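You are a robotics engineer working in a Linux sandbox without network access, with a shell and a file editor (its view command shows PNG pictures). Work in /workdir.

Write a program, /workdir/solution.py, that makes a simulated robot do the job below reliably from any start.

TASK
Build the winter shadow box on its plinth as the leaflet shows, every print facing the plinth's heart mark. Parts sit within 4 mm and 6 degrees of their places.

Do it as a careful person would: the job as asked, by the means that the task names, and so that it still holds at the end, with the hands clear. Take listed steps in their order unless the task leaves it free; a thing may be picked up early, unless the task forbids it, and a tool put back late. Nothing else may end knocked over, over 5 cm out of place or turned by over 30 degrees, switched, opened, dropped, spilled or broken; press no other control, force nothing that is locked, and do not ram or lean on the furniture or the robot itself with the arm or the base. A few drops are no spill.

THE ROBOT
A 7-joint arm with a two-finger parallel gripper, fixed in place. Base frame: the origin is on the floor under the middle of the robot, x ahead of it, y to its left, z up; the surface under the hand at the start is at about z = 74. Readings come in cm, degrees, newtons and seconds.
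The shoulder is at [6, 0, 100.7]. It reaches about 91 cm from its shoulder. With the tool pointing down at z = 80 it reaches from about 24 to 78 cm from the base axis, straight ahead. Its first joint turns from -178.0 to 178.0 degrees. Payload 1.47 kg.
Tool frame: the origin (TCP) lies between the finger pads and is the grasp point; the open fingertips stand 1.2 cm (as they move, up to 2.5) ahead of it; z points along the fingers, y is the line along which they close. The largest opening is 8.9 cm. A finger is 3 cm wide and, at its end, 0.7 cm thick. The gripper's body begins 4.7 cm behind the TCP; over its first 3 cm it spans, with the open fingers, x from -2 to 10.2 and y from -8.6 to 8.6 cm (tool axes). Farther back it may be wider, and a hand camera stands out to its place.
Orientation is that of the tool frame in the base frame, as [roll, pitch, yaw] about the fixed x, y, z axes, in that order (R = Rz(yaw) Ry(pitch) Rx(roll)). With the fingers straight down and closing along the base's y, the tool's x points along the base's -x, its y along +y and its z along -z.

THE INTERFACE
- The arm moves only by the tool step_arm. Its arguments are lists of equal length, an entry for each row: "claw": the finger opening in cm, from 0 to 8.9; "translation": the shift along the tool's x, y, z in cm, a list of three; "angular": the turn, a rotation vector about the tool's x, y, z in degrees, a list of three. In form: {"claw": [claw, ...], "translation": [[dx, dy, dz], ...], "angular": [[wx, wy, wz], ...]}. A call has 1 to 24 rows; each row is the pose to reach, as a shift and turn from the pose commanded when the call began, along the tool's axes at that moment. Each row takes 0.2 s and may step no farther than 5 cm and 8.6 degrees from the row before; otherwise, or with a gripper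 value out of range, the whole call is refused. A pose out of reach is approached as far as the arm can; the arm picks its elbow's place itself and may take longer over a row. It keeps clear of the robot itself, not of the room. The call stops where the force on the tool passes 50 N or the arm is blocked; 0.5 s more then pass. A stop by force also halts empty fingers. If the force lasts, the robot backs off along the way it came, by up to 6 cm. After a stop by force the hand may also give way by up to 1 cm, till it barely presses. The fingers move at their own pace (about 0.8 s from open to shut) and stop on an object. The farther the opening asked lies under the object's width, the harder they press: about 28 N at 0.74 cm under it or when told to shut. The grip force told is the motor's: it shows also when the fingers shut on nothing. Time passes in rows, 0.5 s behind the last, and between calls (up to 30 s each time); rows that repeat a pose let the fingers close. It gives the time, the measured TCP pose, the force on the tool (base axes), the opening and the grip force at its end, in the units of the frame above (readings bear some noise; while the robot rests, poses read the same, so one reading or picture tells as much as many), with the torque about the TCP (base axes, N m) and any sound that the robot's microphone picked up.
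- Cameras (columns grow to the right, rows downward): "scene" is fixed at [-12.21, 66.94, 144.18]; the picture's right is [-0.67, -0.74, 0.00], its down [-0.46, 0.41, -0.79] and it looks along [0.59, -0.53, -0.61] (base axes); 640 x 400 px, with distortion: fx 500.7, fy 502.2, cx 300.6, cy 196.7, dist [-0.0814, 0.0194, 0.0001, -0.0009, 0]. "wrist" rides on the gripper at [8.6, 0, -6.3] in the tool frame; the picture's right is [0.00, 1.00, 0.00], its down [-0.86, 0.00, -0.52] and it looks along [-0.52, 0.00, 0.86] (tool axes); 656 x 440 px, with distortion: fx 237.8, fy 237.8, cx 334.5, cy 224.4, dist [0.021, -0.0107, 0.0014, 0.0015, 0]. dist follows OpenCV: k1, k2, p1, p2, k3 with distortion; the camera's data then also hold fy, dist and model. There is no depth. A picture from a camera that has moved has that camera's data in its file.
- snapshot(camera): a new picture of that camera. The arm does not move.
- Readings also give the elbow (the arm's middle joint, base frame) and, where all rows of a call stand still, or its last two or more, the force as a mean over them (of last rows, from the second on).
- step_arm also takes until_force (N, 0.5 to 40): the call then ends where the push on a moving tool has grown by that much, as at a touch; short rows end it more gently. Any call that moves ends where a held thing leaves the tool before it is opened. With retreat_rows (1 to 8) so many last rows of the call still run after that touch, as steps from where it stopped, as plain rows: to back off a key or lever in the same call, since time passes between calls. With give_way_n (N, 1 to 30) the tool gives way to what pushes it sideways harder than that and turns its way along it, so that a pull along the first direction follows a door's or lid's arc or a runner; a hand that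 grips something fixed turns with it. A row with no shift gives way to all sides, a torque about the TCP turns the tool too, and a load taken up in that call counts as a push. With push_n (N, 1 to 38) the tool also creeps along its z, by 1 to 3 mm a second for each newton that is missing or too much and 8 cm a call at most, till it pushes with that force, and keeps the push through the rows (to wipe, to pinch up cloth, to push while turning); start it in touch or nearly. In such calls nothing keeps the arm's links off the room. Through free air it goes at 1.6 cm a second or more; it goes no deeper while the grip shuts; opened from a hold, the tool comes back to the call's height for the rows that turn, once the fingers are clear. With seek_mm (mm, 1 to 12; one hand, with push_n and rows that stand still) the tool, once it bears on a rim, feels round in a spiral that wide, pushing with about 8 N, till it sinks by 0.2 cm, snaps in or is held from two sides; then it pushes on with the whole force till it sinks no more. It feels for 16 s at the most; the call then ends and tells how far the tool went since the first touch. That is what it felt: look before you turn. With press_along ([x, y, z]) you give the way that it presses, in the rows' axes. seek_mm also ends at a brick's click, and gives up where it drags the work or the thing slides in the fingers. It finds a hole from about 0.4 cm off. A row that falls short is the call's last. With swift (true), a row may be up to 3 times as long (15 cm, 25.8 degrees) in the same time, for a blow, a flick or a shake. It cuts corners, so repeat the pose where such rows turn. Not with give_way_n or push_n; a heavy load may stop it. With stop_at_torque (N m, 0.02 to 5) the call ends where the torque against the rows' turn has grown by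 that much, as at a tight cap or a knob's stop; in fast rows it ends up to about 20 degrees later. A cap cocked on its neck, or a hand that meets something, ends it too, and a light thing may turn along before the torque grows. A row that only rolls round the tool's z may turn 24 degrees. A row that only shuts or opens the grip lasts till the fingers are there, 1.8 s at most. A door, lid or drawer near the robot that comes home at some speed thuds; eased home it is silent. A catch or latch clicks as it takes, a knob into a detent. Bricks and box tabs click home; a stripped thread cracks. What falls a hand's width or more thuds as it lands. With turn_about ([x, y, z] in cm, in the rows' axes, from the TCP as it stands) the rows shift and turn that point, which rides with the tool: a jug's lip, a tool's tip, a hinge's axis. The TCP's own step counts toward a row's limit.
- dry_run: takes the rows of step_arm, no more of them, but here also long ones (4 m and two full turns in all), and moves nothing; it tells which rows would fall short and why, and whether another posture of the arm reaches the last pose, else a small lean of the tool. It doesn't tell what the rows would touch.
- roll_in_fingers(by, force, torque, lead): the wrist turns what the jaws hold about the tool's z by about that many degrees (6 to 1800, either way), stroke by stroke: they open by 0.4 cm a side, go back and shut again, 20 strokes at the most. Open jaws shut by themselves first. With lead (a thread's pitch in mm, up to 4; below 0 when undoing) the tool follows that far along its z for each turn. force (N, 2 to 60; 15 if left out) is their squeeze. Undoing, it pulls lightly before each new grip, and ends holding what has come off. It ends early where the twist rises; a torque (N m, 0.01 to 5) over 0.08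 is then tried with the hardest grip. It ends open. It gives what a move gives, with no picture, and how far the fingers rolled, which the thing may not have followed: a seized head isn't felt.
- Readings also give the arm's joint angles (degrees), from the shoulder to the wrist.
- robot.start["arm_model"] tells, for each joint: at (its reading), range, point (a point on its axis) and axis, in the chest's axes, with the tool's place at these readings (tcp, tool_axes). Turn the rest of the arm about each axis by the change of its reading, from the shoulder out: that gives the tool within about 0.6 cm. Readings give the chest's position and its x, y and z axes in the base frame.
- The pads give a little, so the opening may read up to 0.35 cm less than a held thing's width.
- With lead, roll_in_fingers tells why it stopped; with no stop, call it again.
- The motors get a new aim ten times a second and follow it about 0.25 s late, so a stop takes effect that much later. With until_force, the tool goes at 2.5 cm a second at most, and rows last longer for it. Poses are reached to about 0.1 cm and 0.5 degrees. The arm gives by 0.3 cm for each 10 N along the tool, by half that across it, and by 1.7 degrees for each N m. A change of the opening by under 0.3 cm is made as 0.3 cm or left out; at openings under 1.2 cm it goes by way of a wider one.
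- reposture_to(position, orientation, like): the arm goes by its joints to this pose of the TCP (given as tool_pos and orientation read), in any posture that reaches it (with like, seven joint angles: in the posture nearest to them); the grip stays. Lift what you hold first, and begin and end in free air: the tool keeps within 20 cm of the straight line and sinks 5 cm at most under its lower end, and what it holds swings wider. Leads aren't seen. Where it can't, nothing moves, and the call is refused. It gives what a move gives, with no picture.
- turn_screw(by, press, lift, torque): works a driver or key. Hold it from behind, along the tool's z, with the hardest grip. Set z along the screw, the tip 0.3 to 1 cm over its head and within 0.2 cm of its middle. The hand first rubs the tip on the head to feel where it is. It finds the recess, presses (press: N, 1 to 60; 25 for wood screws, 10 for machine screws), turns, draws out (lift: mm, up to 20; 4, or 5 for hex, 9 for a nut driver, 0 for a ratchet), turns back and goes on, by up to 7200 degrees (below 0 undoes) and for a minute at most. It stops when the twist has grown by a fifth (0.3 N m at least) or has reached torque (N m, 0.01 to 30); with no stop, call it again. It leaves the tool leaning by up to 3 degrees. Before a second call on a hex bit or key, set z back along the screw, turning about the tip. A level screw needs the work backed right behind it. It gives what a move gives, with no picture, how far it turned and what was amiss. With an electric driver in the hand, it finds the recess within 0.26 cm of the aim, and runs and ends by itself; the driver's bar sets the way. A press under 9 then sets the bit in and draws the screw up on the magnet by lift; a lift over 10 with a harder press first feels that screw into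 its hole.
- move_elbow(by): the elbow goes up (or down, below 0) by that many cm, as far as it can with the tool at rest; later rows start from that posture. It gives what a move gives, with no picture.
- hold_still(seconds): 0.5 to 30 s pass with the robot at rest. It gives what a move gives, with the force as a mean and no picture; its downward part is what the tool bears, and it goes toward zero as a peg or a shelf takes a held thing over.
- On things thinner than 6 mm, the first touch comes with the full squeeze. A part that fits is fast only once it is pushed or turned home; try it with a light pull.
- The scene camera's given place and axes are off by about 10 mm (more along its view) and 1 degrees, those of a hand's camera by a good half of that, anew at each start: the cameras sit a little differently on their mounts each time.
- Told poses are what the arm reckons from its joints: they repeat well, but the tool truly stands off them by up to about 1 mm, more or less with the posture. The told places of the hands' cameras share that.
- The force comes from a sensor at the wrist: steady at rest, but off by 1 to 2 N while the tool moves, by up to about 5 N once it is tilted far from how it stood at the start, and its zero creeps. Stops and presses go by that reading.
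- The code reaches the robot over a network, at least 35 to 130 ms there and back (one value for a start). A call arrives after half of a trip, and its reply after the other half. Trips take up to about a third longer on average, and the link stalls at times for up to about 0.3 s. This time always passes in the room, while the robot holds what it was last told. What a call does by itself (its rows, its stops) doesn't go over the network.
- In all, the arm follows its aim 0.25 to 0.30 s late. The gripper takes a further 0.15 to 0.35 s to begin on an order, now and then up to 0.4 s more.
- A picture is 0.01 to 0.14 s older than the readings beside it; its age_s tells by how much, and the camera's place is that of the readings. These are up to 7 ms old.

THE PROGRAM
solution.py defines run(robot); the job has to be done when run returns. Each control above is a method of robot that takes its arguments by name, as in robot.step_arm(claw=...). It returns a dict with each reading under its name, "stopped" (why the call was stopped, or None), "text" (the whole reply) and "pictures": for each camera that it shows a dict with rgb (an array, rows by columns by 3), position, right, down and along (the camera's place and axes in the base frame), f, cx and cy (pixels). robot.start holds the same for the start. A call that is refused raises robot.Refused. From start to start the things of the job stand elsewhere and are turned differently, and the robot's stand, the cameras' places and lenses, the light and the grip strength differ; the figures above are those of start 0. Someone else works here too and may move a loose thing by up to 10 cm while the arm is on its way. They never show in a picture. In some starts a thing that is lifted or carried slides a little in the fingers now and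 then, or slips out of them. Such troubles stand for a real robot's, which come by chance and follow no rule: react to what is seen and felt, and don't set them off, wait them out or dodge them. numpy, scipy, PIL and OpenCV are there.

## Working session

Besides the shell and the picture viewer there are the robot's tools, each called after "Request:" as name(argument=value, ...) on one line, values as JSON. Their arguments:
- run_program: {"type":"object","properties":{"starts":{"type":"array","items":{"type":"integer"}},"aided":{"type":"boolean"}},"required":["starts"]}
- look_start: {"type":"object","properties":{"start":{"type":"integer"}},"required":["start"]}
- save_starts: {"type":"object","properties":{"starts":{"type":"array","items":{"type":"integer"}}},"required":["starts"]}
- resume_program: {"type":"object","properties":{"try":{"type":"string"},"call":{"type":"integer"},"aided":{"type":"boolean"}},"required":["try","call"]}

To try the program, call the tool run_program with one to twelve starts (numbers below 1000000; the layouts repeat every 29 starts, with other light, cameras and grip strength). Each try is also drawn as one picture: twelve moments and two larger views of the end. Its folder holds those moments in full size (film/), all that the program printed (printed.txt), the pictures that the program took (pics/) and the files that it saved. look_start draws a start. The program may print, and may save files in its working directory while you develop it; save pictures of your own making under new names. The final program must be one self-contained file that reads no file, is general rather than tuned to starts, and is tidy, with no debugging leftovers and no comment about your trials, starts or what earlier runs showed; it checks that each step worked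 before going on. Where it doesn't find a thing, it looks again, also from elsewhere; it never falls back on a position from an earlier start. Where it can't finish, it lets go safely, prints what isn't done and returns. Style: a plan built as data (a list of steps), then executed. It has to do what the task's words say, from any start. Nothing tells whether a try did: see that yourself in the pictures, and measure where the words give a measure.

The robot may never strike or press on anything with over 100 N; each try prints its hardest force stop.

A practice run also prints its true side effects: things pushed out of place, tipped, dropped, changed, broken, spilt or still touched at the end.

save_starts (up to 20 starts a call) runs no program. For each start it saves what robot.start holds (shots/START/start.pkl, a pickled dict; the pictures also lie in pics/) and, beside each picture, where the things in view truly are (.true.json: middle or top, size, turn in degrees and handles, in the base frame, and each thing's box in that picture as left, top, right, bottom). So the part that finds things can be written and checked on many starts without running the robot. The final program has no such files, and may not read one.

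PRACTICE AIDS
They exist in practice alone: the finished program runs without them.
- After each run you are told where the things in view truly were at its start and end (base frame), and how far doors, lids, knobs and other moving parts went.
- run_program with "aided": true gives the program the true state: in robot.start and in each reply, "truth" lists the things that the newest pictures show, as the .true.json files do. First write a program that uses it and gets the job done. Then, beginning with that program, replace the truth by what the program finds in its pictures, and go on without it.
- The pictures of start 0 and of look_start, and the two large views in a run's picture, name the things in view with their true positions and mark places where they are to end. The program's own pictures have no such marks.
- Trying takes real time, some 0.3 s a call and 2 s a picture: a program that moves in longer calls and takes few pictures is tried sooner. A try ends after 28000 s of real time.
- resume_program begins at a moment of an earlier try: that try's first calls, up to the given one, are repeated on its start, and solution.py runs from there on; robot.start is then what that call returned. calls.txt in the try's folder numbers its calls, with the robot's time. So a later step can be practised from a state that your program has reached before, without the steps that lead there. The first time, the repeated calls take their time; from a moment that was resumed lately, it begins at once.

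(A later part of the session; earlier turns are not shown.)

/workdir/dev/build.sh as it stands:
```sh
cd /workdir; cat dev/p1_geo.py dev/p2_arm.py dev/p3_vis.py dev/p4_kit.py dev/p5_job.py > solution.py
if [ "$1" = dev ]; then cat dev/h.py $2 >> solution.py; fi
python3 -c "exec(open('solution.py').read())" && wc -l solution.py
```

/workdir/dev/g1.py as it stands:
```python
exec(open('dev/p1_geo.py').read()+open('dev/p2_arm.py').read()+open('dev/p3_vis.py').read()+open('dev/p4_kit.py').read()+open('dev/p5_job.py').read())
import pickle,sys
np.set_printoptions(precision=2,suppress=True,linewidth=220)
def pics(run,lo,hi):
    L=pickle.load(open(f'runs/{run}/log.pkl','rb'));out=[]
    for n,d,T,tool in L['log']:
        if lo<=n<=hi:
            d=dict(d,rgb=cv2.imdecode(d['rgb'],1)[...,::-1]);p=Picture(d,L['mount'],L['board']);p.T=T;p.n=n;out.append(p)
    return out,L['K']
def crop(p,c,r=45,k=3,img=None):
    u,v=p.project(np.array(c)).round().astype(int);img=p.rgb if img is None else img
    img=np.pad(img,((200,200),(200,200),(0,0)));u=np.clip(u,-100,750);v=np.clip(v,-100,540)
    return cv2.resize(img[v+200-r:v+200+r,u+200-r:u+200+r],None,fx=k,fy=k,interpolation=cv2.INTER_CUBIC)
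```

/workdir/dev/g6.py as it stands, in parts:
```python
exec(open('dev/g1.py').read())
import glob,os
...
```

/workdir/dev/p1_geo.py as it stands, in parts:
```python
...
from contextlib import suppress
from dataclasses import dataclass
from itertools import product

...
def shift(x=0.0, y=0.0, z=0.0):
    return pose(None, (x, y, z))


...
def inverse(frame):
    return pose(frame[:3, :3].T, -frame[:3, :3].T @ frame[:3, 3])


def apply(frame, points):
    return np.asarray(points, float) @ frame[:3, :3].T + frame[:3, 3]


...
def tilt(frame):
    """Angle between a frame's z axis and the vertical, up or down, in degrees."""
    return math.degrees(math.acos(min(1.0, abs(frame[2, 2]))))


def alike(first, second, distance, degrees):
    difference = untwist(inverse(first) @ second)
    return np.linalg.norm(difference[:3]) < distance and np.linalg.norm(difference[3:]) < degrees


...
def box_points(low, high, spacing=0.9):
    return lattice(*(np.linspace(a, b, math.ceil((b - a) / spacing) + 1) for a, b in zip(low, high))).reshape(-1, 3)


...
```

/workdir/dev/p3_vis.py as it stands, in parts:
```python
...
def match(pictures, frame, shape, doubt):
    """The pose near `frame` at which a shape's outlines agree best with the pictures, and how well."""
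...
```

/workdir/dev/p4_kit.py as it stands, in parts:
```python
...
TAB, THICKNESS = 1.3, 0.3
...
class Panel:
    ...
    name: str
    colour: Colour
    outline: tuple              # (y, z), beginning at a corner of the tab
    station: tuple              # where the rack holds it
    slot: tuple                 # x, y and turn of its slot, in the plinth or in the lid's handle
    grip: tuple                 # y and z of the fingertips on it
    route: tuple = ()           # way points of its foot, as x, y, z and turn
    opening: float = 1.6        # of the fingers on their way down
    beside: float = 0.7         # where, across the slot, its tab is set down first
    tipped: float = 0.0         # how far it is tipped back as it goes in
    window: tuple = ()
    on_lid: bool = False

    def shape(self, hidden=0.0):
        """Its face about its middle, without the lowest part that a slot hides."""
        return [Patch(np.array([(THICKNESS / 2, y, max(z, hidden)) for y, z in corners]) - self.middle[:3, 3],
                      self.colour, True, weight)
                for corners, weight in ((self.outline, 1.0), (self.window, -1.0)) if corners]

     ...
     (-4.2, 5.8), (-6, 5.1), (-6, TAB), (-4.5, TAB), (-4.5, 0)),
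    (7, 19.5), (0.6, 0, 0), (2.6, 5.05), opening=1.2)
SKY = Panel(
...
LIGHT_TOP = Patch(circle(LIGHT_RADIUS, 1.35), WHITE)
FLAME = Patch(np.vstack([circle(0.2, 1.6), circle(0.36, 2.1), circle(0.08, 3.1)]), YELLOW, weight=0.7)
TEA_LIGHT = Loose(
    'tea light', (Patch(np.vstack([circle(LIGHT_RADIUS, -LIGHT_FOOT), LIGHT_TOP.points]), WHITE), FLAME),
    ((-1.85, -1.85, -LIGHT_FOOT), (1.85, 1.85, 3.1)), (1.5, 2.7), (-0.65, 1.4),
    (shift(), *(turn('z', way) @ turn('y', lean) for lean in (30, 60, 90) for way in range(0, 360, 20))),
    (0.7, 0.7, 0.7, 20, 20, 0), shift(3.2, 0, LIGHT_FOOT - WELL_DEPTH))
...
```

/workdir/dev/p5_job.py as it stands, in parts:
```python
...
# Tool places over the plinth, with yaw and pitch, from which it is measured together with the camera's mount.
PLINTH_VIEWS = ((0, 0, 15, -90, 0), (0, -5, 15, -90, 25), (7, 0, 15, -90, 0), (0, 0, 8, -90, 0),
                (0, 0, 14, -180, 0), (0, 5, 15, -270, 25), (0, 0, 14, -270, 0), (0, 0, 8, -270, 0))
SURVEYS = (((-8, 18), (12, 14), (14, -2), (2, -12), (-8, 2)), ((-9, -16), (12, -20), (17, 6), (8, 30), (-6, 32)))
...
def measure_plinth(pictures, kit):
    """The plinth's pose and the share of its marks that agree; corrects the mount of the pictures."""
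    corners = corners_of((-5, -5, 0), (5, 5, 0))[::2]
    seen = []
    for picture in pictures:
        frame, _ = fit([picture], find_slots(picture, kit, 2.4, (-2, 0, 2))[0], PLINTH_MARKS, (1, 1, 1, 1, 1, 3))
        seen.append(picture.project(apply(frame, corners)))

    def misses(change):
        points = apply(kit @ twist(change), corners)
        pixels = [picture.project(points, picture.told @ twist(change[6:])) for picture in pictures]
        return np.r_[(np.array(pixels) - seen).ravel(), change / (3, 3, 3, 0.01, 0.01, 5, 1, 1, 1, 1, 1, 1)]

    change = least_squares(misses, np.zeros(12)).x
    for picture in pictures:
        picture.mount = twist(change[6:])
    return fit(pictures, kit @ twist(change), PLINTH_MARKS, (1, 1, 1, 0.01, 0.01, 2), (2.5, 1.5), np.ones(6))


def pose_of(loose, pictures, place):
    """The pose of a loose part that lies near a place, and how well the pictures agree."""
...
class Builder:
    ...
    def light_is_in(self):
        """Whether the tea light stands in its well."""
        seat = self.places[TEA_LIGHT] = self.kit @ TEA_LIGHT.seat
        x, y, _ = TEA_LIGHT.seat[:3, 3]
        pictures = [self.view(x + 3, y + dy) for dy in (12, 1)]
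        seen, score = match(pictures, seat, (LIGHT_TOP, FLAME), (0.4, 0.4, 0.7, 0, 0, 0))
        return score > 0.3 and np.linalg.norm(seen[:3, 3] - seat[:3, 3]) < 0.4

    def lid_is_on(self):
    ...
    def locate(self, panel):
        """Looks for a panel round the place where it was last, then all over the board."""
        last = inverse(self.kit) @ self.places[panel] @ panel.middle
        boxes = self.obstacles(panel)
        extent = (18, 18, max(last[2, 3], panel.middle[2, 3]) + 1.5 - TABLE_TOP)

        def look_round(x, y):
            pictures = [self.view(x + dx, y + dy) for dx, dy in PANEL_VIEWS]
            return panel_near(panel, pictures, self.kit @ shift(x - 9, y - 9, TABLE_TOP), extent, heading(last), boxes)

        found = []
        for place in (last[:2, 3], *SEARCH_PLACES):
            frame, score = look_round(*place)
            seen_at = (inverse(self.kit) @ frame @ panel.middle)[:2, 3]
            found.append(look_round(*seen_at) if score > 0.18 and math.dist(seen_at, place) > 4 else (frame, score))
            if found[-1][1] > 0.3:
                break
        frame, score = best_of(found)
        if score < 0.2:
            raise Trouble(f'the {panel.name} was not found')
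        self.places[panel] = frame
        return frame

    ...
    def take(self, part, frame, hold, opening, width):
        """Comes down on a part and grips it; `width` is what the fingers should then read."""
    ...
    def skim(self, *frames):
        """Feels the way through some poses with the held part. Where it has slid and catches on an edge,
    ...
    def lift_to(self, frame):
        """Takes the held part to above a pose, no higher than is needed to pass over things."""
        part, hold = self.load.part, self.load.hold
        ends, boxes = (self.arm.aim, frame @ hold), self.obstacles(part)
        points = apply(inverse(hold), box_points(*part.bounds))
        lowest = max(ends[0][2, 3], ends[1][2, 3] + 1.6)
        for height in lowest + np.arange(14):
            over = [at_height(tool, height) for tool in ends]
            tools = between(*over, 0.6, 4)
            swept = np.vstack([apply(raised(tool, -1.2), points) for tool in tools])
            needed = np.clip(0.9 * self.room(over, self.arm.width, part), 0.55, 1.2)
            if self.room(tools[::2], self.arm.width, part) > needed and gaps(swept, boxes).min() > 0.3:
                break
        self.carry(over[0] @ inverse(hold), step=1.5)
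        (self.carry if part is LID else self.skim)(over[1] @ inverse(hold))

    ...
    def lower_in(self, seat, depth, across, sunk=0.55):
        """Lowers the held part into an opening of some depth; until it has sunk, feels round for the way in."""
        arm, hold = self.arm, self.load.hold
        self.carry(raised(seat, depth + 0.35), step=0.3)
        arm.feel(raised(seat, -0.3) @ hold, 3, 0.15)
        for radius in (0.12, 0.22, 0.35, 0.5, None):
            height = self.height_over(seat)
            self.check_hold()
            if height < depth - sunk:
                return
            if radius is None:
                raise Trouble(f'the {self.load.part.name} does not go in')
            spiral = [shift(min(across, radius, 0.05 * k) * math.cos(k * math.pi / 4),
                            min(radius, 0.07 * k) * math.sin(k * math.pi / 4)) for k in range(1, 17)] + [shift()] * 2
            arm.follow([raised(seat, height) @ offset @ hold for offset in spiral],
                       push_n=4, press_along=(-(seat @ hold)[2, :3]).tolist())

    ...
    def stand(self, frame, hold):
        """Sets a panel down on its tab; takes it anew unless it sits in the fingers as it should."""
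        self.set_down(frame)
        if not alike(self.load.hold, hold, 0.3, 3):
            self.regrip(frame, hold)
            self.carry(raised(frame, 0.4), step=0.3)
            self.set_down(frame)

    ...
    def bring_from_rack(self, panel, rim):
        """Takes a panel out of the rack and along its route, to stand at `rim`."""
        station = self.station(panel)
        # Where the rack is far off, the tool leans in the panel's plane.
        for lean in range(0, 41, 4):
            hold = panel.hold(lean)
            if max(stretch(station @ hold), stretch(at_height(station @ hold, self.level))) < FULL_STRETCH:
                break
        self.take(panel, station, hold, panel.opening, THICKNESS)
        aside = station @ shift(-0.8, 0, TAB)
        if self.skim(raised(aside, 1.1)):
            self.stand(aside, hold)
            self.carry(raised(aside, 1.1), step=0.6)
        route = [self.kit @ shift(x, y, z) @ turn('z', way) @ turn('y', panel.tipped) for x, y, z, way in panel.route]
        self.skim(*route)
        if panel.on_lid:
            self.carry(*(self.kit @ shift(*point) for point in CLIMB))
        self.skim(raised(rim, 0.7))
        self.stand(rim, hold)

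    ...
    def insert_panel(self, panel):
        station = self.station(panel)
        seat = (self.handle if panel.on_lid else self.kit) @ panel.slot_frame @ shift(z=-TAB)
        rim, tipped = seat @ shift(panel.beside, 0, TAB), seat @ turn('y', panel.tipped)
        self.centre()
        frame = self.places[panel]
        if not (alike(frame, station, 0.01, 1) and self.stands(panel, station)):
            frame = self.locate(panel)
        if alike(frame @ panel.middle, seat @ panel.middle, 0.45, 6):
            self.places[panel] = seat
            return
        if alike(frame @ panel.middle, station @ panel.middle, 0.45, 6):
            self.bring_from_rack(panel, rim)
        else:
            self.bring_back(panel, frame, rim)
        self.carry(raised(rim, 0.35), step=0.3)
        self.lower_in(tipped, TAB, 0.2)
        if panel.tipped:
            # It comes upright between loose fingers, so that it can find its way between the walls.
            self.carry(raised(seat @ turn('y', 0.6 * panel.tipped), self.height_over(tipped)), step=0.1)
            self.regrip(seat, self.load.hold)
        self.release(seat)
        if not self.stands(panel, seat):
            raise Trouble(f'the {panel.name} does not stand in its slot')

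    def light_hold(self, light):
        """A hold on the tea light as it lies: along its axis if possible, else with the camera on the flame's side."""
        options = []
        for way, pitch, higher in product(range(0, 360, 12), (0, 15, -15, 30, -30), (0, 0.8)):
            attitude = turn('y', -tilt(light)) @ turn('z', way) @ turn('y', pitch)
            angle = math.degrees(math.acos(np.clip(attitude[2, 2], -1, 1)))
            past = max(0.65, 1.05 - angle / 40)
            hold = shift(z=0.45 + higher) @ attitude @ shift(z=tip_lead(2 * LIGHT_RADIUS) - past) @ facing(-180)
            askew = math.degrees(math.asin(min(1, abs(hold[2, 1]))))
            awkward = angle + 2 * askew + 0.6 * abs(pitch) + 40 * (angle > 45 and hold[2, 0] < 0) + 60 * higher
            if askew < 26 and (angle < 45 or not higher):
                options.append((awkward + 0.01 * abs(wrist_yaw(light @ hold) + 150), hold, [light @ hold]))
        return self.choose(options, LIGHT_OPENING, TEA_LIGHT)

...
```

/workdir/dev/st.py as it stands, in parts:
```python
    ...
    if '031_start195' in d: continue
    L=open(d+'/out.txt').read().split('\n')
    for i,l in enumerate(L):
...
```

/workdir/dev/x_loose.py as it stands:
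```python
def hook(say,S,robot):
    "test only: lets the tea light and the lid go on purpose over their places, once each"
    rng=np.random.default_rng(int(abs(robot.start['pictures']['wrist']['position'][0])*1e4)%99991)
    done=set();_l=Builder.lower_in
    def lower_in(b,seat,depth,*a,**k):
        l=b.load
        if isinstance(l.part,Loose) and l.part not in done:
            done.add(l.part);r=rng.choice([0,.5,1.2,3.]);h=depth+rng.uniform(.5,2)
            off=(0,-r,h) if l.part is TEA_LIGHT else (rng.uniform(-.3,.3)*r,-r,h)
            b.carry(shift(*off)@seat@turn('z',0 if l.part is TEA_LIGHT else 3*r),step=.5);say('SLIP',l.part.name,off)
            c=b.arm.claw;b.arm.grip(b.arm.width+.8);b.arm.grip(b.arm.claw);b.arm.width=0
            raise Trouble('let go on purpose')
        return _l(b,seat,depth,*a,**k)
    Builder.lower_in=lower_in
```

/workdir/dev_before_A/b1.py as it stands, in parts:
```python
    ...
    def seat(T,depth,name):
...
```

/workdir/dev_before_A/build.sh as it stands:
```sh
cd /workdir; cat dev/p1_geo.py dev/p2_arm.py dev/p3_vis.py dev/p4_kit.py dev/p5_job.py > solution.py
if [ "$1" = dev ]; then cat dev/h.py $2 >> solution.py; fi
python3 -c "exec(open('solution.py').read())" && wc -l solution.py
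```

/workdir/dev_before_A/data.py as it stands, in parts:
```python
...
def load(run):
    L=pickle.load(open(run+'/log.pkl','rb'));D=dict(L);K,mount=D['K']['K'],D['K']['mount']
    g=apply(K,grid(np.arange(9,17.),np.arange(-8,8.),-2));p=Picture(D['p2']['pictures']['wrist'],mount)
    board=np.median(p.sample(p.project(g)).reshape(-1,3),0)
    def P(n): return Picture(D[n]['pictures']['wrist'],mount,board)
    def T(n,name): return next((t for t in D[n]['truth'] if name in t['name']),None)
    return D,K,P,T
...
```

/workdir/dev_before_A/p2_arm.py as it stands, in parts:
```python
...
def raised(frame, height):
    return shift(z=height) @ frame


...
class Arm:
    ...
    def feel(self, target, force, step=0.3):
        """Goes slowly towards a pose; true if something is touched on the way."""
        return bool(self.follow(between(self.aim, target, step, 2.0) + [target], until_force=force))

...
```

```bash
cd /workdir && python3 - <<'E'
p='dev/p5_job.py';s=open(p).read()
def rep(a,b):
    global s
    assert s.count(a)==1,(a,s.count(a));s=s.replace(a,b)
rep('''PLINTH_VIEWS = ((0, 0, 15, -90, 0), (0, -5, 15, -90, 25), (7, 0, 15, -90, 0), (0, 0, 8, -90, 0),
                (0, 0, 14, -180, 0), (0, 5, 15, -270, 25), (0, 0, 14, -270, 0), (0, 0, 8, -270, 0))''',
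'''PLINTH_VIEWS = ((0, 0, 15, -90, 0), (0, -5, 15, -90, 25), (7, 0, 15, -90, 0), (-6, 0, 15, -90, 0), (0, 0, 8, -90, 0),
                (0, -7, 14, -180, 0), (0, 7, 14, -180, 0), (0, 5, 15, -270, 25), (0, 0, 14, -270, 0),
                (0, 0, 8, -270, 0))''')
rep("change = least_squares(misses, np.zeros(12)).x","change = least_squares(misses, np.zeros(12), loss='soft_l1').x")
rep("(1, 1, 1, 0.01, 0.01, 2), (2.5, 1.5), np.ones(6))","(1, 1, 1, 0.01, 0.01, 2), (4,), np.ones(6))")
rep('''                       push_n=4, press_along=(-(seat @ hold)[2, :3]).tolist())''','''                       push_n=4, press_along=(-(seat @ hold)[2, :3]).tolist(), until_force=12)''')
rep("self.lower_in(tipped, TAB, 0.2)","self.lower_in(tipped, TAB, 0.2, sunk=0.4 if panel.tipped else 0.55)")
rep('''        if not alike(self.load.hold, hold, 0.3, 3):
''','''        if not alike(self.load.hold, hold, 0.3, 3):
            # If it stands on a corner, a press brings its foot flat before the fingers loosen.
            self.arm.feel(raised(self.arm.aim, -1.2), 6, 0.08)
''')
rep('''        self.take(panel, station, hold, panel.opening, THICKNESS)
        aside = station @ shift(-0.8, 0, TAB)
        if self.skim(raised(aside, 1.1)):
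''','''        self.take(panel, station, raised(hold, panel.shallower), panel.opening, THICKNESS)
        aside = station @ shift(-0.8, 0, TAB)
        if self.skim(raised(aside, 1.1)) or panel.shallower:
''')
rep('''        seen, score = match(pictures, seat, (LIGHT_TOP, FLAME), (0.4, 0.4, 0.7, 0, 0, 0))
        return score > 0.3 and np.linalg.norm(seen[:3, 3] - seat[:3, 3]) < 0.4
''','''        seen, score = pose_of(replace(TEA_LIGHT, shape=(LIGHT_TOP, FLAME)), pictures, seat[:3, 3])
        return score > 0.3 and tilt(seen) < 10 and math.dist(apply(seen, (0, 0, 1.35)), apply(seat, (0, 0, 1.35))) < 0.4
''')
rep('''            found.append(look_round(*seen_at) if score > 0.18 and math.dist(seen_at, place) > 4 else (frame, score))
''','''            if score > 0.18 and math.dist(seen_at, place) > 4:
                frame, score = look_round(*seen_at)
            found.append((frame, score * (1 if math.dist(seen_at, last[:2, 3]) < 12 else 0.75)))
''')
open(p,'w').write(s)
p='dev/p4_kit.py';s=open(p).read()
rep("(7, 19.5), (0.6, 0, 0), (2.6, 5.05), opening=1.2)","(7, 19.5), (0.6, 0, 0), (3, 4.05), opening=1.2, shallower=1.0)")
rep("    beside: float = 0.7 ","    shallower: float = 0.0      # how much higher it has to be gripped in the rack\n    beside: float = 0.7 ")
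open(p,'w').write(s)
p='dev/p1_geo.py';s=open(p).read()
rep("import dataclass\n","import dataclass, replace\n")
open(p,'w').write(s)
E
cat > dev/g7.py <<'E'
exec(open('dev/g1.py').read())
import glob,os
for d in sorted(glob.glob('runs/03[01]_*')):
    L=open(d+'/out.txt').read().split('\n');i=[i for i,l in enumerate(L) if '== set the night' in l]
    if not i: continue
    n=int(L[i[0]][1:].split(']')[0]);P,K=pics(os.path.basename(d),n-2,n);seat=K@TEA_LIGHT.seat
    f,s=pose_of(replace(TEA_LIGHT,shape=(LIGHT_TOP,FLAME)),P,seat[:3,3]);print(d[-3:],len(P),round(s,2),round(tilt(f),1),apply(f,(0,0,1.35))-apply(seat,(0,0,1.35)),L[i[0]-1].split('light')[-1])
E
python3 dev/g7.py
```

```text
180 2 0.58 4.8 [-0.08  0.03 -0.11]  [ 2.95 -0.03  0.91] tilt 0 yaw -155.0
181 2 0.65 3.8 [ 0.04 -0.01 -0.14]  [ 3.33 -0.1   0.93] tilt 0 yaw 171.0
182 2 0.62 3.5 [ 0.16  0.09 -0.04]  [3.26 0.08 0.99] tilt 0 yaw 24.0
183 2 0.6 3.2 [-0.08  0.02 -0.02]  [ 3.11 -0.04  0.96] tilt 0 yaw -153.0
184 2 0.64 2.9 [ 0.06  0.04 -0.05]  [ 3.23 -0.    0.92] tilt 0 yaw 56.0
186 2 0.61 2.9 [ 0.06 -0.05 -0.06]  [3.32 0.03 0.93] tilt 0 yaw -9.0
187 2 0.6 3.1 [-0.05 -0.04 -0.06]  [ 3.11 -0.05  0.97] tilt 0 yaw 117.0
188 2 0.65 3.0 [-0.07 -0.06 -0.12]  [ 3.12 -0.13  0.95] tilt 0 yaw 80.0
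190 2 0.61 3.0 [-0.07  0.08 -0.06]  [3.13 0.04 0.97] tilt 0 yaw -98.0
193 2 0.58 4.2 [ 0.07 -0.01  0.05]  [3.29 0.01 0.99] tilt 0 yaw 18.0
218 2 0.67 1.8 [-0.09 -0.01 -0.07]  [ 3.07 -0.08  0.81] tilt 0 yaw 45.0
221 2 0.61 3.2 [ 0.06  0.01 -0.04]  [ 3.16 -0.03  0.92] tilt 0 yaw 135.0
196 2 0.56 28.5 [-0.    0.16  0.5 ]  [ 3.11 -0.07  1.74] tilt 32 yaw -93.0
197 2 0.61 29.9 [-0.03  0.05  0.55]  [ 3.17 -0.1   1.47] tilt 33 yaw 8.0
198 2 0.63 26.9 [0.1  0.18 0.53]  [3.33 0.01 1.52] tilt 29 yaw -10.0
250 2 0.69 2.7 [-0.03  0.04 -0.03]  [3.12 0.05 0.9 ] tilt 0 yaw -79.0
```

```bash
cd /workdir && bash dev/build.sh dev dev/x_loose.py
```

```text
1366 solution.py
```

Request:
run_program(starts=[195,197], aided=true)

```text
start 195: the program ran to its end; ended at 467 s after 294 calls; force stops 0; side effects: none; picture: runs/032_start195/film.png
truly, at the start (base frame, cm): night sky panel middle [61.7, 41.5, 80.5], turned -90.0 degrees; snowy hills panel middle [53.2, 41.5, 78.9], turned -90.0 degrees; village panel middle [48.7, 41.5, 78.7], turned -90.0 degrees; fir tree middle [43.2, 45.5, 78.2], turned -90.0 degrees; snowman middle [43.2, 37.5, 78.0], turned -90.0 degrees; side wall middle [56.7, 2.5, 80.5], turned -90.0 degrees; side wall middle [61.7, 2.5, 80.5], turned -90.0 degrees; window frame middle [57.5, 41.5, 80.5], turned -90.0 degrees; heart topper middle [37.7, 45.5, 77.8], turned -90.0 degrees; round topper middle [37.7, 37.5, 77.8], turned -90.0 degrees; battery tea light middle [34.9, 15.1, 77.3], turned -75.0 degrees; shadow box lid middle [40.6, -4.6, 76.4], turned 106.0 degrees; slotted plinth middle [46.2, 22.0, 76.0], turned -90.0 degrees; shadow box kit board middle [49.2, 22.0, 75.3], turned -90.0 degrees
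truly, at the end (base frame, cm): night sky panel middle [61.7, 41.5, 80.5], turned -90.0 degrees; snowy hills panel middle [46.8, 22.1, 79.3], turned -90.0 degrees; village panel middle [44.8, 22.0, 79.1], turned -90.0 degrees; fir tree middle [42.8, 25.4, 78.6], turned -91.0 degrees; snowman middle [42.8, 18.6, 78.4], turned -90.0 degrees; side wall middle [56.7, 2.5, 80.5], turned -90.0 degrees; side wall middle [61.7, 2.5, 80.5], turned -90.0 degrees; window frame middle [57.5, 41.5, 80.5], turned -90.0 degrees; heart topper middle [37.7, 45.5, 77.8], turned -90.0 degrees; round topper middle [37.7, 37.5, 77.8], turned -90.0 degrees; battery tea light middle [49.4, 21.9, 78.5], turned 120.0 degrees; shadow box lid middle [40.6, -4.6, 76.4], turned 106.0 degrees; slotted plinth middle [46.2, 22.0, 76.0], turned -90.0 degrees; shadow box kit board middle [49.2, 22.0, 75.3], turned -90.0 degrees; shadow box leaflet middle [83.6, 21.0, 87.3], turned -74.0 degrees
set the tea light in its well: let go on purpose
set the tea light in its well: the hand has no room for the tea light
set the tea light in its well: the hand has no room for the tea light
set the tea light in its well: the hand has no room for the tea light
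set the tea light in its well: the hand has no room for the tea light
set the tea light in its well: the hand has no room for the tea light
Not done: set the tea light in its well; set the night sky in its slot; set the left wall in its slot; set the right wall in its slot; set the window frame in its slot; put the lid on; set the round topper in its slot; set the heart topper in its slot; take the hand away

start 197: the program ran to its end; ended at 454 s after 292 calls; force stops 0; side effects: none; picture: runs/032_start197/film.png
truly, at the start (base frame, cm): night sky panel middle [51.7, 36.5, 80.5], turned -90.0 degrees; snowy hills panel middle [43.2, 36.5, 78.9], turned -90.0 degrees; village panel middle [38.7, 36.5, 78.7], turned -90.0 degrees; fir tree middle [33.2, 40.5, 78.2], turned -90.0 degrees; snowman middle [33.2, 32.5, 78.0], turned -90.0 degrees; side wall middle [46.7, -2.5, 80.5], turned -90.0 degrees; side wall middle [51.7, -2.5, 80.5], turned -90.0 degrees; window frame middle [47.5, 36.5, 80.5], turned -90.0 degrees; heart topper middle [27.7, 40.5, 77.8], turned -90.0 degrees; round topper middle [27.7, 32.5, 77.8], turned -90.0 degrees; battery tea light middle [27.2, 5.6, 77.3], turned 92.0 degrees; shadow box lid middle [29.3, -8.0, 76.4], turned -103.0 degrees; slotted plinth middle [36.2, 17.0, 76.0], turned -90.0 degrees; shadow box kit board middle [39.2, 17.0, 75.3], turned -90.0 degrees; shadow box leaflet middle [66.9, 22.5, 87.3], turned -88.0 degrees
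truly, at the end (base frame, cm): night sky panel middle [51.7, 36.5, 80.5], turned -90.0 degrees; snowy hills panel middle [36.8, 17.0, 79.3], turned -90.0 degrees; village panel middle [34.8, 17.0, 79.1], turned -90.0 degrees; fir tree middle [32.8, 20.4, 78.6], turned -90.0 degrees; snowman middle [32.8, 13.6, 78.4], turned -90.0 degrees; side wall middle [46.7, -2.5, 80.5], turned -90.0 degrees; side wall middle [51.7, -2.5, 80.5], turned -90.0 degrees; window frame middle [47.5, 36.5, 80.5], turned -90.0 degrees; heart topper middle [27.7, 40.5, 77.8], turned -90.0 degrees; round topper middle [27.7, 32.5, 77.8], turned -90.0 degrees; battery tea light middle [39.3, 16.9, 78.5], turned 8.0 degrees; shadow box lid middle [29.3, -8.0, 76.4], turned -103.0 degrees; slotted plinth middle [36.2, 17.0, 76.0], turned -90.0 degrees; shadow box kit board middle [39.2, 17.0, 75.3], turned -90.0 degrees; shadow box leaflet middle [66.9, 22.5, 87.3], turned -88.0 degrees
set the tea light in its well: let go on purpose
set the tea light in its well: the hand has no room for the tea light
set the tea light in its well: the hand has no room for the tea light
set the tea light in its well: the hand has no room for the tea light
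set the tea light in its well: the hand has no room for the tea light
set the tea light in its well: the hand has no room for the tea light
Not done: set the tea light in its well; set the night sky in its slot; set the left wall in its slot; set the right wall in its slot; set the window frame in its slot; put the lid on; set the round topper in its slot; set the heart topper in its slot; take the hand away
```

```bash
cd /workdir && python3 dev/st.py 032 | head -12 | cut -c1-90; for s in 195 197; do echo "#### $s"; grep '] plinth' runs/032_start$s/out.txt; (sed -n '/== set the snowy/,/== set the night/p' runs/032_start$s/out.txt | grep -v 'pose lid\|  match' ) | sed 's/  */ /g;s/battery tea light//;s/shadow box lid//' | cut -c1-125; done
```

```text
snowman [(3, 2)] z 0.0 0.01 |F|max [0.3 0.2 0.4] inhand [-0.04 -0.02] [0.01 0.02]
fir [(3, 2)] z 0.0 0.01 |F|max [0.1 0.5 0.8] inhand [-0.03  0.02] [0.02 0.01]
village [(3, 2)] z 0.03 0.09 |F|max [0.6 0.6 0.4] inhand [-0.01 -0.04] [0.03 0.02]
snowy [(3, 1), (4, 1)] z -0.01 0.03 |F|max [0.1 2.6 2.7] inhand [-0.04  0.1 ] [0.05 0.04]
#### 195
[22] plinth [46.17 22.03 76.96 -0.    0.   -0.09] 0.93 [ 0.33  0.68 -0.25  0.04  0.49  0.94]
[92] == set the snowy hills in its slot 170.7
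[100] took snowy hills 0.3 yaw -90 pitch 0 [31.8, 43.1, 17.0, 75.7, -13.0, 63.2, -39.3]
[103] set_down [ 6.2 19.5 -0.4] 0 hold [-0. 3. 7.58] yaw -90 pitch 0
[104] inhand [0.08 0.05 0.11] tilt 1
[108] REGRIP 0.3
[109] inhand [0.05 0.09 0.12] tilt 0
[112] set_down [ 6.2 19.5 -0.4] 0 hold [0. 3. 6.5] yaw -90 pitch 0
[113] inhand [0.12 0.09 0.1 ] tilt 0
[119] set_down [1.3 0. 0. ] 0 hold [-0. 3. 6.62] yaw -90 pitch 0
[120] inhand [0.01 0.13 0.09] tilt 0
[124] lower_in [ 0. -0.05 0.03] [ 0.1 -2.6 2.7]
[129] == set the tea light in its well 235.7
[141] pose tea light 3 [-11.27 -6.95 -0.63] 1.5 0 0.36 |  [-11.26 -6.95 0.34] tilt 0 yaw -75.0
[147] pose tea light 3 [-11.26 -6.85 -0.55] 1.5 0 0.56 |  [-11.26 -6.95 0.34] tilt 0 yaw -75.0
[153] took tea light 3.66 yaw -12 pitch 0 [21.0, -9.2, 7.2, 157.7, 2.1, 31.3, -141.8]
[158] lift_to 7.6
[162] set_down [ 3.21 -4.2 1.4 ] 0 hold [0. 0. 2.05] yaw -180 pitch 0
[164] SLIP tea light (0, np.float64(-1.2), 2.021781229019825)
[167] let_go False [ 3.2 -1.25 4.12] |  [ 3.23 -0.93 2.14] tilt 9 yaw 116.0
[175] pose tea light 2 [ 3.28 -0.53 0.76] 30.0 80 0.63 |  [ 3.23 -0.13 1.54] tilt 32 yaw 120.0
[185] pose tea light 3 [ 3.18 -0.43 0.91] 31.0 80 0.43 |  [ 3.23 -0.13 1.54] tilt 32 yaw 120.0
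[191] pose tea light 3 [ 3.28 -0.48 0.76] 31.1 80 0.52 |  [ 3.23 -0.13 1.54] tilt 32 yaw 120.0
[191] TROUBLE choose the hand has no room for the tea light
[192] let_go False [ 3.18 3.97 15.98] |  [ 3.23 -0.13 1.54] tilt 32 yaw 120.0
[200] pose tea light 2 [ 3.32 -0.51 0.79] 29.9 80 0.64 |  [ 3.23 -0.13 1.54] tilt 32 yaw 120.0
[210] pose tea light 3 [ 3.17 -0.38 0.99] 31.4 80 0.43 |  [ 3.23 -0.13 1.54] tilt 32 yaw 120.0
[216] pose tea light 3 [ 3.3 -0.49 0.78] 31.0 80 0.51 |  [ 3.23 -0.13 1.54] tilt 32 yaw 120.0
[216] TROUBLE choose the hand has no room for the tea light
[217] let_go False [ 3.11 4.04 16.05] |  [ 3.23 -0.13 1.54] tilt 32 yaw 120.0
[225] pose tea light 2 [ 3.29 -0.55 0.73] 30.0 80 0.63 |  [ 3.23 -0.13 1.54] tilt 32 yaw 120.0
[235] pose tea light 3 [ 3.17 -0.45 0.91] 31.3 80 0.44 |  [ 3.23 -0.13 1.54] tilt 32 yaw 120.0
[241] pose tea light 3 [ 3.28 -0.5 0.75] 30.7 80 0.53 |  [ 3.23 -0.13 1.54] tilt 32 yaw 120.0
[241] TROUBLE choose the hand has no room for the tea light
[242] let_go False [ 3.13 3.97 15.99] |  [ 3.23 -0.13 1.54] tilt 32 yaw 120.0
[250] pose tea light 2 [ 3.31 -0.52 0.73] 29.5 80 0.62 |  [ 3.23 -0.13 1.54] tilt 32 yaw 120.0
[260] pose tea light 3 [ 3.16 -0.41 0.95] 31.5 80 0.43 |  [ 3.23 -0.13 1.54] tilt 32 yaw 120.0
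[266] pose tea light 3 [ 3.32 -0.5 0.73] 30.9 80 0.54 |  [ 3.23 -0.13 1.54] tilt 32 yaw 120.0
[266] TROUBLE choose the hand has no room for the tea light
[267] let_go False [ 3.15 3.94 16.08] |  [ 3.23 -0.13 1.54] tilt 32 yaw 120.0
[275] pose tea light 2 [ 3.31 -0.51 0.79] 29.9 80 0.64 |  [ 3.23 -0.13 1.54] tilt 32 yaw 120.0
[285] pose tea light 3 [ 3.2 -0.43 0.91] 31.3 80 0.44 |  [ 3.23 -0.13 1.54] tilt 32 yaw 120.0
[291] pose tea light 3 [ 3.33 -0.46 0.79] 31.0 80 0.53 |  [ 3.23 -0.13 1.54] tilt 32 yaw 120.0
[291] TROUBLE choose the hand has no room for the tea light
[292] let_go False [ 3.15 4.01 16.03] |  [ 3.23 -0.13 1.54] tilt 32 yaw 120.0
#### 197
[22] plinth [36.22 17.   77.02  0.    0.   -0.08] 1.0 [ 0.2   0.16 -0.28  0.22 -0.21 -0.27]
[92] == set the snowy hills in its slot 171.1
[100] took snowy hills 0.28 yaw -90 pitch 0 [52.5, 21.4, -6.4, 108.9, 3.1, 49.8, -45.4]
[103] set_down [ 6.2 19.5 -0.4] 0 hold [-0. 3. 7.53] yaw -90 pitch 0
[104] inhand [-0.11 -0.02 0.03] tilt 0
[108] REGRIP 0.28
[109] inhand [-0.06 0.02 0.05] tilt 0
[112] set_down [ 6.2 19.5 -0.4] 0 hold [0. 3. 6.5] yaw -90 pitch 0
[113] inhand [-0.06 0.03 0.03] tilt 0
[119] set_down [1.3 0. 0. ] 0 hold [0. 3. 6.51] yaw -90 pitch 0
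[120] inhand [-0.09 0.06 0.03] tilt 0
[123] lower_in [ 0.02 0. -0.04] [-0.1 -0.2 0.1]
[128] == set the tea light in its well 232.4
[140] pose tea light 3 [ -8.98 -11.44 -0.59] 1.6 0 0.45 |  [ -9. -11.41 0.28] tilt 0 yaw 92.0
[146] pose tea light 3 [ -9.03 -11.41 -0.62] 1.1 0 0.58 |  [ -9. -11.41 0.28] tilt 0 yaw 92.0
[152] took tea light 3.67 yaw -96 pitch 0 [27.4, -36.7, -18.5, 177.4, -17.3, 39.1, -57.9]
[156] lift_to 7.6
[160] set_down [ 3.21 -4.2 1.4 ] 0 hold [-0. -0. 1.8] yaw -180 pitch 0
[162] SLIP tea light (0, np.float64(-1.2), 2.0141587128336913)
[165] let_go False [ 3.13 -1.19 3.87] |  [ 3.08 -0.8 2.08] tilt 11 yaw 9.0
[173] pose tea light 2 [ 3.09 -0.56 0.76] 29.9 80 0.64 |  [ 3.08 -0.1 1.48] tilt 33 yaw 8.0
[183] pose tea light 3 [ 3.31 -0.32 1.5 ] 60.5 -20 0.25 |  [ 3.08 -0.1 1.48] tilt 33 yaw 8.0
[183] pose tea light 3 [ -4.62 -29.01 0.15] 40.2 -99 0.17 |  [ -6.88 -25.01 -0.62] tilt 6 yaw -103.0
[183] pose tea light 3 [-10.19 -25.82 0.95] 81.3 -3 0.15 |  [ -6.88 -25.01 -0.62] tilt 6 yaw -103.0
[183] pose tea light 3 [ 2.95 -0.45 0.93] 31.6 80 0.4 |  [ 3.08 -0.1 1.48] tilt 33 yaw 8.0
[189] pose tea light 3 [ 3.09 -0.57 0.69] 30.7 80 0.52 |  [ 3.08 -0.1 1.48] tilt 33 yaw 8.0
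[189] TROUBLE choose the hand has no room for the tea light
[190] let_go False [ 2.99 3.98 16.04] |  [ 3.08 -0.1 1.48] tilt 33 yaw 8.0
[198] pose tea light 2 [ 3.08 -0.58 0.71] 30.0 80 0.63 |  [ 3.08 -0.1 1.48] tilt 33 yaw 8.0
[208] pose tea light 3 [ 3.32 -0.29 1.52] 60.7 -20 0.25 |  [ 3.08 -0.1 1.48] tilt 33 yaw 8.0
[208] pose tea light 3 [ -4.59 -28.84 0.29] 40.1 -99 0.17 |  [ -6.88 -25.01 -0.62] tilt 6 yaw -103.0
[208] pose tea light 3 [ 2.92 -0.41 0.98] 32.1 80 0.41 |  [ 3.08 -0.1 1.48] tilt 33 yaw 8.0
[214] pose tea light 3 [ 3.09 -0.57 0.71] 30.8 80 0.53 |  [ 3.08 -0.1 1.48] tilt 33 yaw 8.0
[214] TROUBLE choose the hand has no room for the tea light
[215] let_go False [ 2.85 4.01 16.02] |  [ 3.08 -0.1 1.48] tilt 33 yaw 8.0
[223] pose tea light 2 [ 3.1 -0.57 0.73] 29.8 80 0.63 |  [ 3.08 -0.1 1.48] tilt 33 yaw 8.0
[233] pose tea light 3 [ 2.95 -0.44 0.94] 32.4 119 0.4 |  [ 3.08 -0.1 1.48] tilt 33 yaw 8.0
[239] pose tea light 3 [ 3.1 -0.56 0.71] 30.6 80 0.52 |  [ 3.08 -0.1 1.48] tilt 33 yaw 8.0
[239] TROUBLE choose the hand has no room for the tea light
[240] let_go False [ 2.88 3.9 16.03] |  [ 3.08 -0.1 1.48] tilt 33 yaw 8.0
[248] pose tea light 2 [ 3.11 -0.57 0.73] 29.1 80 0.62 |  [ 3.08 -0.1 1.48] tilt 33 yaw 8.0
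[258] pose tea light 3 [ 2.93 -0.43 0.94] 32.3 80 0.41 |  [ 3.08 -0.1 1.48] tilt 33 yaw 8.0
[264] pose tea light 3 [ 3.09 -0.57 0.73] 30.9 80 0.52 |  [ 3.08 -0.1 1.48] tilt 33 yaw 8.0
[264] TROUBLE choose the hand has no room for the tea light
[265] let_go False [ 2.88 3.98 15.97] |  [ 3.08 -0.1 1.48] tilt 33 yaw 8.0
[273] pose tea light 2 [ 3.12 -0.55 0.77] 29.7 80 0.64 |  [ 3.08 -0.1 1.48] tilt 33 yaw 8.0
[283] pose tea light 3 [ 2.94 -0.46 0.9 ] 32.6 80 0.42 |  [ 3.08 -0.1 1.48] tilt 33 yaw 8.0
[289] pose tea light 3 [ 3.07 -0.56 0.74] 30.5 80 0.51 |  [ 3.08 -0.1 1.48] tilt 33 yaw 8.0
[289] TROUBLE choose the hand has no room for the tea light
[290] let_go False [ 2.86 3.94 15.95] |  [ 3.08 -0.1 1.48] tilt 33 yaw 8.0Traceback (most recent call last):
  File "/workdir/dev/st.py", line 17, in <module>
    h=np.array(H['window']);print(h[np.argsort(-h[:,3])][:10])
                                                ~^^^^^
IndexError: too many indices for array: array is 1-dimensional, but 2 were indexed
```

```bash
cd /workdir && python3 - <<'E'
p='dev/p5_job.py';s=open(p).read()
def rep(a,b):
    global s
    assert s.count(a)==1,(a,s.count(a));s=s.replace(a,b)
rep("if askew < 26 and (angle < 45 or not higher):","if askew < (36 if higher else 26) and (angle < 45 or not higher):")
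rep("        points = apply(inverse(hold), box_points(*part.bounds))\n","        points = apply(inverse(hold), part.shape[0].points if part is TEA_LIGHT else box_points(*part.bounds))\n")
open(p,'w').write(s)
E
bash dev/build.sh dev dev/x_loose.py
```

```text
1366 solution.py
```

Request:
run_program(starts=[195,197], aided=true)

```text
start 195: the program ran to its end; ended at 993 s after 543 calls; force stops 0; side effects: none; picture: runs/033_start195/film.png
truly, at the start (base frame, cm): night sky panel middle [61.7, 41.5, 80.5], turned -90.0 degrees; snowy hills panel middle [53.2, 41.5, 78.9], turned -90.0 degrees; village panel middle [48.7, 41.5, 78.7], turned -90.0 degrees; fir tree middle [43.2, 45.5, 78.2], turned -90.0 degrees; snowman middle [43.2, 37.5, 78.0], turned -90.0 degrees; side wall middle [56.7, 2.5, 80.5], turned -90.0 degrees; side wall middle [61.7, 2.5, 80.5], turned -90.0 degrees; window frame middle [57.5, 41.5, 80.5], turned -90.0 degrees; heart topper middle [37.7, 45.5, 77.8], turned -90.0 degrees; round topper middle [37.7, 37.5, 77.8], turned -90.0 degrees; battery tea light middle [34.9, 15.1, 77.3], turned -75.0 degrees; shadow box lid middle [40.6, -4.6, 76.4], turned 106.0 degrees; slotted plinth middle [46.2, 22.0, 76.0], turned -90.0 degrees; shadow box kit board middle [49.2, 22.0, 75.3], turned -90.0 degrees
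truly, at the end (base frame, cm): snowman middle [42.8, 18.7, 78.4], turned -91.0 degrees; side wall middle [46.3, 28.8, 80.9], turned 180.0 degrees; side wall middle [46.2, 15.3, 80.9], turned 180.0 degrees; window frame middle [40.6, 22.1, 80.9], turned -90.0 degrees; heart topper middle [46.2, 24.4, 89.1], turned -90.0 degrees; round topper middle [46.2, 19.6, 89.1], turned -91.0 degrees; shadow box lid middle [46.2, 22.0, 86.5], turned 90.0 degrees; slotted plinth middle [46.2, 22.0, 76.0], turned -90.0 degrees; shadow box kit board middle [49.2, 22.0, 75.3], turned -90.0 degrees
set the tea light in its well: let go on purpose
set the tea light in its well: the fingers missed the tea light
set the tea light in its well: the tea light met nothing where it was to be set down
put the lid on: let go on purpose
The shadow box is built.

start 197: the program ran to its end; ended at 868 s after 458 calls; force stops 0; side effects: none; picture: runs/033_start197/film.png
truly, at the start (base frame, cm): night sky panel middle [51.7, 36.5, 80.5], turned -90.0 degrees; snowy hills panel middle [43.2, 36.5, 78.9], turned -90.0 degrees; village panel middle [38.7, 36.5, 78.7], turned -90.0 degrees; fir tree middle [33.2, 40.5, 78.2], turned -90.0 degrees; snowman middle [33.2, 32.5, 78.0], turned -90.0 degrees; side wall middle [46.7, -2.5, 80.5], turned -90.0 degrees; side wall middle [51.7, -2.5, 80.5], turned -90.0 degrees; window frame middle [47.5, 36.5, 80.5], turned -90.0 degrees; heart topper middle [27.7, 40.5, 77.8], turned -90.0 degrees; round topper middle [27.7, 32.5, 77.8], turned -90.0 degrees; battery tea light middle [27.2, 5.6, 77.3], turned 92.0 degrees; shadow box lid middle [29.3, -8.0, 76.4], turned -103.0 degrees; slotted plinth middle [36.2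, 17.0, 76.0], turned -90.0 degrees; shadow box kit board middle [39.2, 17.0, 75.3], turned -90.0 degrees; shadow box leaflet middle [66.9, 22.5, 87.3], turned -88.0 degrees
truly, at the end (base frame, cm): village panel middle [34.8, 17.0, 79.1], turned -90.0 degrees; snowman middle [32.8, 13.6, 78.4], turned -90.0 degrees; side wall middle [36.1, 23.7, 80.9], turned 180.0 degrees; side wall middle [36.2, 10.2, 80.9], turned 180.0 degrees; window frame middle [30.6, 16.9, 80.9], turned -90.0 degrees; heart topper middle [36.1, 19.1, 89.1], turned -91.0 degrees; round topper middle [36.1, 14.4, 89.1], turned -90.0 degrees; shadow box lid middle [36.1, 16.8, 86.5], turned -90.0 degrees; slotted plinth middle [36.2, 17.0, 76.0], turned -90.0 degrees; shadow box kit board middle [39.2, 17.0, 75.3], turned -90.0 degrees; shadow box leaflet middle [66.9, 22.5, 87.3], turned -88.0 degrees
set the tea light in its well: let go on purpose
put the lid on: let go on purpose
The shadow box is built.
```

```bash
cd /workdir && python3 dev/st.py 033 2>&1| head -12 | cut -c1-60; for s in 195 197; do echo "#### $s"; (sed -n '/== set the tea/,/== set the night/p' runs/033_start$s/out.txt | grep -v 'pose lid\|  match' ) | sed 's/  */ /g;s/battery tea light//;s/shadow box lid//' | cut -c1-125 | head -22; done; python3 dev/sum.py 033
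```

```text
snowman [(3, 2)] z 0.0 -0.0 |F|max [0.3 0.3 0.6] inhand [ 0.
fir [(3, 1), (4, 1)] z 0.0 -0.0 |F|max [1.6 1.3 4.6] inhand 
village [(3, 2)] z 0.02 0.04 |F|max [0.3 0.3 0.6] inhand [0.
snowy [(4, 2)] z 0.01 0.01 |F|max [0.6 1.  3.5] inhand [0.01
tea [(3, 2)] z 0.62 0.74 |F|max [0.5 0.8 0.9] inhand  
night [(3, 1), (4, 1)] z -0.02 -0.01 |F|max [2.  1.3 4.2] in
left [(3, 2)] z 0.0 0.01 |F|max [0.4 1.  0.5] inhand [0.01 0
right [(3, 1), (4, 1)] z 0.06 0.08 |F|max [0.5 0.1 0.7] inha
window [(3, 1), (4, 1)] z 0.56 0.59 |F|max [0.6 2.3 3. ] inh
lid [(3, 1)] z -0.01 -0.01 |F|max [0.1 0.2 0.6] inhand  
round [(3, 2)] z -0.0 -0.0 |F|max [0.3 0.7 0.9] inhand [-0.0
heart [(3, 2)] z 0.01 0.01 |F|max [0.6 1.1 1. ] inhand [-0.0
#### 195
[145] == set the tea light in its well 256.5
[157] pose tea light 3 [-11.3 -6.91 -0.54] 1.9 0 0.37 |  [-11.26 -6.95 0.3 ] tilt 0 yaw -75.0
[163] pose tea light 3 [-11.28 -6.84 -0.52] 1.5 0 0.56 |  [-11.26 -6.95 0.3 ] tilt 0 yaw -75.0
[169] took tea light 3.66 yaw -12 pitch 0 [19.3, -9.2, 8.8, 157.3, 3.2, 32.2, -142.7]
[174] lift_to 7.6
[178] set_down [ 3.21 -4.2 1.4 ] 0 hold [0. 0. 1.81] yaw -180 pitch 0
[180] SLIP tea light (0, np.float64(-1.2), 2.021781229019825)
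[183] let_go False [ 3.15 -1.25 3.93] |  [ 3.23 -0.93 2.1 ] tilt 10 yaw 117.0
[191] pose tea light 2 [ 3.23 -0.55 0.79] 30.4 80 0.63 |  [ 3.23 -0.13 1.5 ] tilt 33 yaw 121.0
[201] pose tea light 3 [ 3.06 -0.43 0.97] 32.3 80 0.43 |  [ 3.23 -0.13 1.5 ] tilt 33 yaw 121.0
[207] pose tea light 3 [ 3.24 -0.52 0.76] 31.6 80 0.53 |  [ 3.23 -0.13 1.5 ] tilt 33 yaw 121.0
[213] STOP step_arm stopped in row 2: the held thing left the tool; the commanded pose is now the measured one [3.92 0.17 3.8
[213] TROUBLE take the fingers missed the tea light
[214] let_go False [3.92 0.17 3.87] |  [3.43 0.57 1.4 ] tilt 25 yaw 120.0
[222] pose tea light 2 [3.1 0.18 0.5 ] 19.8 100 0.67 |  [3.13 0.47 1.4 ] tilt 21 yaw 125.0
[232] pose tea light 3 [2.97 0.28 0.93] 24.3 60 0.39 |  [3.13 0.47 1.4 ] tilt 21 yaw 125.0
[238] pose tea light 3 [3.11 0.11 0.51] 23.3 80 0.46 |  [3.13 0.47 1.4 ] tilt 21 yaw 125.0
[245] took tea light 3.63 yaw -185 pitch 15 [5.2, 25.3, 21.3, 107.9, -1.5, 61.4, 31.6]
[250] lift_to 7.5
[252] STOP step_arm stopped in row 21: the held thing left the tool; the commanded pose is now the measured one [13.04 0.85 3
[254] TROUBLE set_down the tea light met nothing where it was to be set down
[255] let_go False [13.03 0.88 2.57] |  [12.33 -0.62 0.3 ] tilt 0 yaw -87.0
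#### 197
[129] == set the tea light in its well 236.8
[141] pose tea light 3 [ -8.96 -11.39 -0.54] 1.1 0 0.46 |  [ -8.99 -11.42 0.27] tilt 0 yaw 92.0
[147] pose tea light 3 [ -9.02 -11.42 -0.67] 1.3 0 0.59 |  [ -8.99 -11.42 0.27] tilt 0 yaw 92.0
[153] took tea light 3.67 yaw -96 pitch 0 [27.4, -36.9, -18.5, 177.6, -17.4, 38.9, -58.1]
[157] lift_to 7.6
[161] set_down [ 3.21 -4.2 1.4 ] 0 hold [0. 0. 1.76] yaw -180 pitch 0
[163] SLIP tea light (0, np.float64(-1.2), 2.0141587128336913)
[166] let_go False [ 3.13 -1.18 3.84] |  [ 3.08 -0.79 2.07] tilt 10 yaw 9.0
[174] pose tea light 2 [ 3.17 -0.45 0.73] 28.6 80 0.64 |  [3.18 0.01 1.47] tilt 31 yaw 8.0
[184] pose tea light 3 [ 3. -0.35 0.91] 31.5 80 0.4 |  [3.18 0.01 1.47] tilt 31 yaw 8.0
[190] pose tea light 3 [ 3.16 -0.45 0.69] 29.1 80 0.51 |  [3.18 0.01 1.47] tilt 31 yaw 8.0
[198] took tea light 3.88 yaw -176 pitch 15 [28.3, 5.9, -4.0, 133.0, 6.7, 55.6, 15.6]
[202] lift_to 6.2
[205] set_down [13. 0. -0.17] 15 hold [-0.75 -0.45 2.65] yaw -52 pitch 19
[220] pose tea light 3 [12.79 -0.13 -0.61] 3.0 0 0.47 |  [12.68 -0.07 0.27] tilt 0 yaw 130.0
[226] pose tea light 3 [12.76 -0.14 -0.68] 1.6 0 0.59 |  [12.68 -0.07 0.27] tilt 0 yaw 130.0
[232] took tea light 3.71 yaw -144 pitch 0 [38.4, 14.1, -17.0, 129.7, 6.7, 37.1, -19.4]
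[235] lift_to 1.6
[237] set_down [ 3.21 -4.2 1.4 ] 0 hold [ 0. -0. 1.72] yaw -180 pitch 0
[240] lower_in [-0.06 -0.02 0.74] [ 0.4 -0.8 -0.1]
[247] pose tea light 2 [ 3.13 -0.06 -0.06] 2.6 0 0.67 |  [3.18 0.01 0.87] tilt 0 yaw 96.0
[247] == set the night sky in its slot 447.4
## runs/033_start195 21 
   fir [55] BUMP [-3.21 23.51 0.81] [ 0.8 -0.1 0.2] 0.33 
   fir [59] set_down [-3.8 23.5 -0.4] 0 hold [-0. -0. 6.43] yaw -90 pitch 0 slid 2.18
   snowy [128] set_down [ 6.2 19.5 -0.4] 0 hold [0. 3. 6.5] yaw -90 pitch 0 slid -1.00
   snowy [135] set_down [1.3 0. 0. ] 0 hold [-0. 3. 6.62] yaw -90 pitch 0 slid -0.88
   tea [180] SLIP tea light (0, np.float64(-1.2), 2.021781229019825)
   tea [183] let_go False [ 3.15 -1.25 3.93] | battery tea light [ 3.23 -0.93 2.1 ] tilt 10 yaw 117.0
   tea [213] STOP step_arm stopped in row 2: the held thing left the tool; the commanded pose is now the measured one [3.92 0.17 3.87] [1.5, -1.7, 1.4] 2.81
   tea [213] TROUBLE take the fingers missed the tea light
   tea [214] let_go False [3.92 0.17 3.87] | battery tea light [3.43 0.57 1.4 ] tilt 25 yaw 120.0
   tea [252] STOP step_arm stopped in row 21: the held thing left the tool; the commanded pose is now the measured one [13.04 0.85 3.22] [0.0, -0.3, 0.2] 2.92
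   tea [254] TROUBLE set_down the tea light met nothing where it was to be set down
   tea [255] let_go False [13.03 0.88 2.57] | battery tea light [12.33 -0.62 0.3 ] tilt 0 yaw -87.0
   lid [447] SLIP lid (np.float64(-0.08438581999900042), np.float64(-1.2), 1.7364580250712494)
## runs/033_start197 23 
   snowy [112] set_down [ 6.2 19.5 -0.4] 0 hold [0. 3. 6.48] yaw -90 pitch 0 slid -1.02
   snowy [119] set_down [1.3 0. 0. ] 0 hold [0. 3. 6.48] yaw -90 pitch 0 slid -1.02
   tea [163] SLIP tea light (0, np.float64(-1.2), 2.0141587128336913)
   tea [166] let_go False [ 3.13 -1.18 3.84] | battery tea light [ 3.08 -0.79 2.07] tilt 10 yaw 9.0
   lid [397] SLIP lid (np.float64(0.09797239753831272), np.float64(-0.5), 1.400052948306874)
   lid [400] let_go False [ 0.08 -0.45 13.48] | shadow box lid [-0.12 -0.1 9.47] tilt 0 yaw -90.0
```

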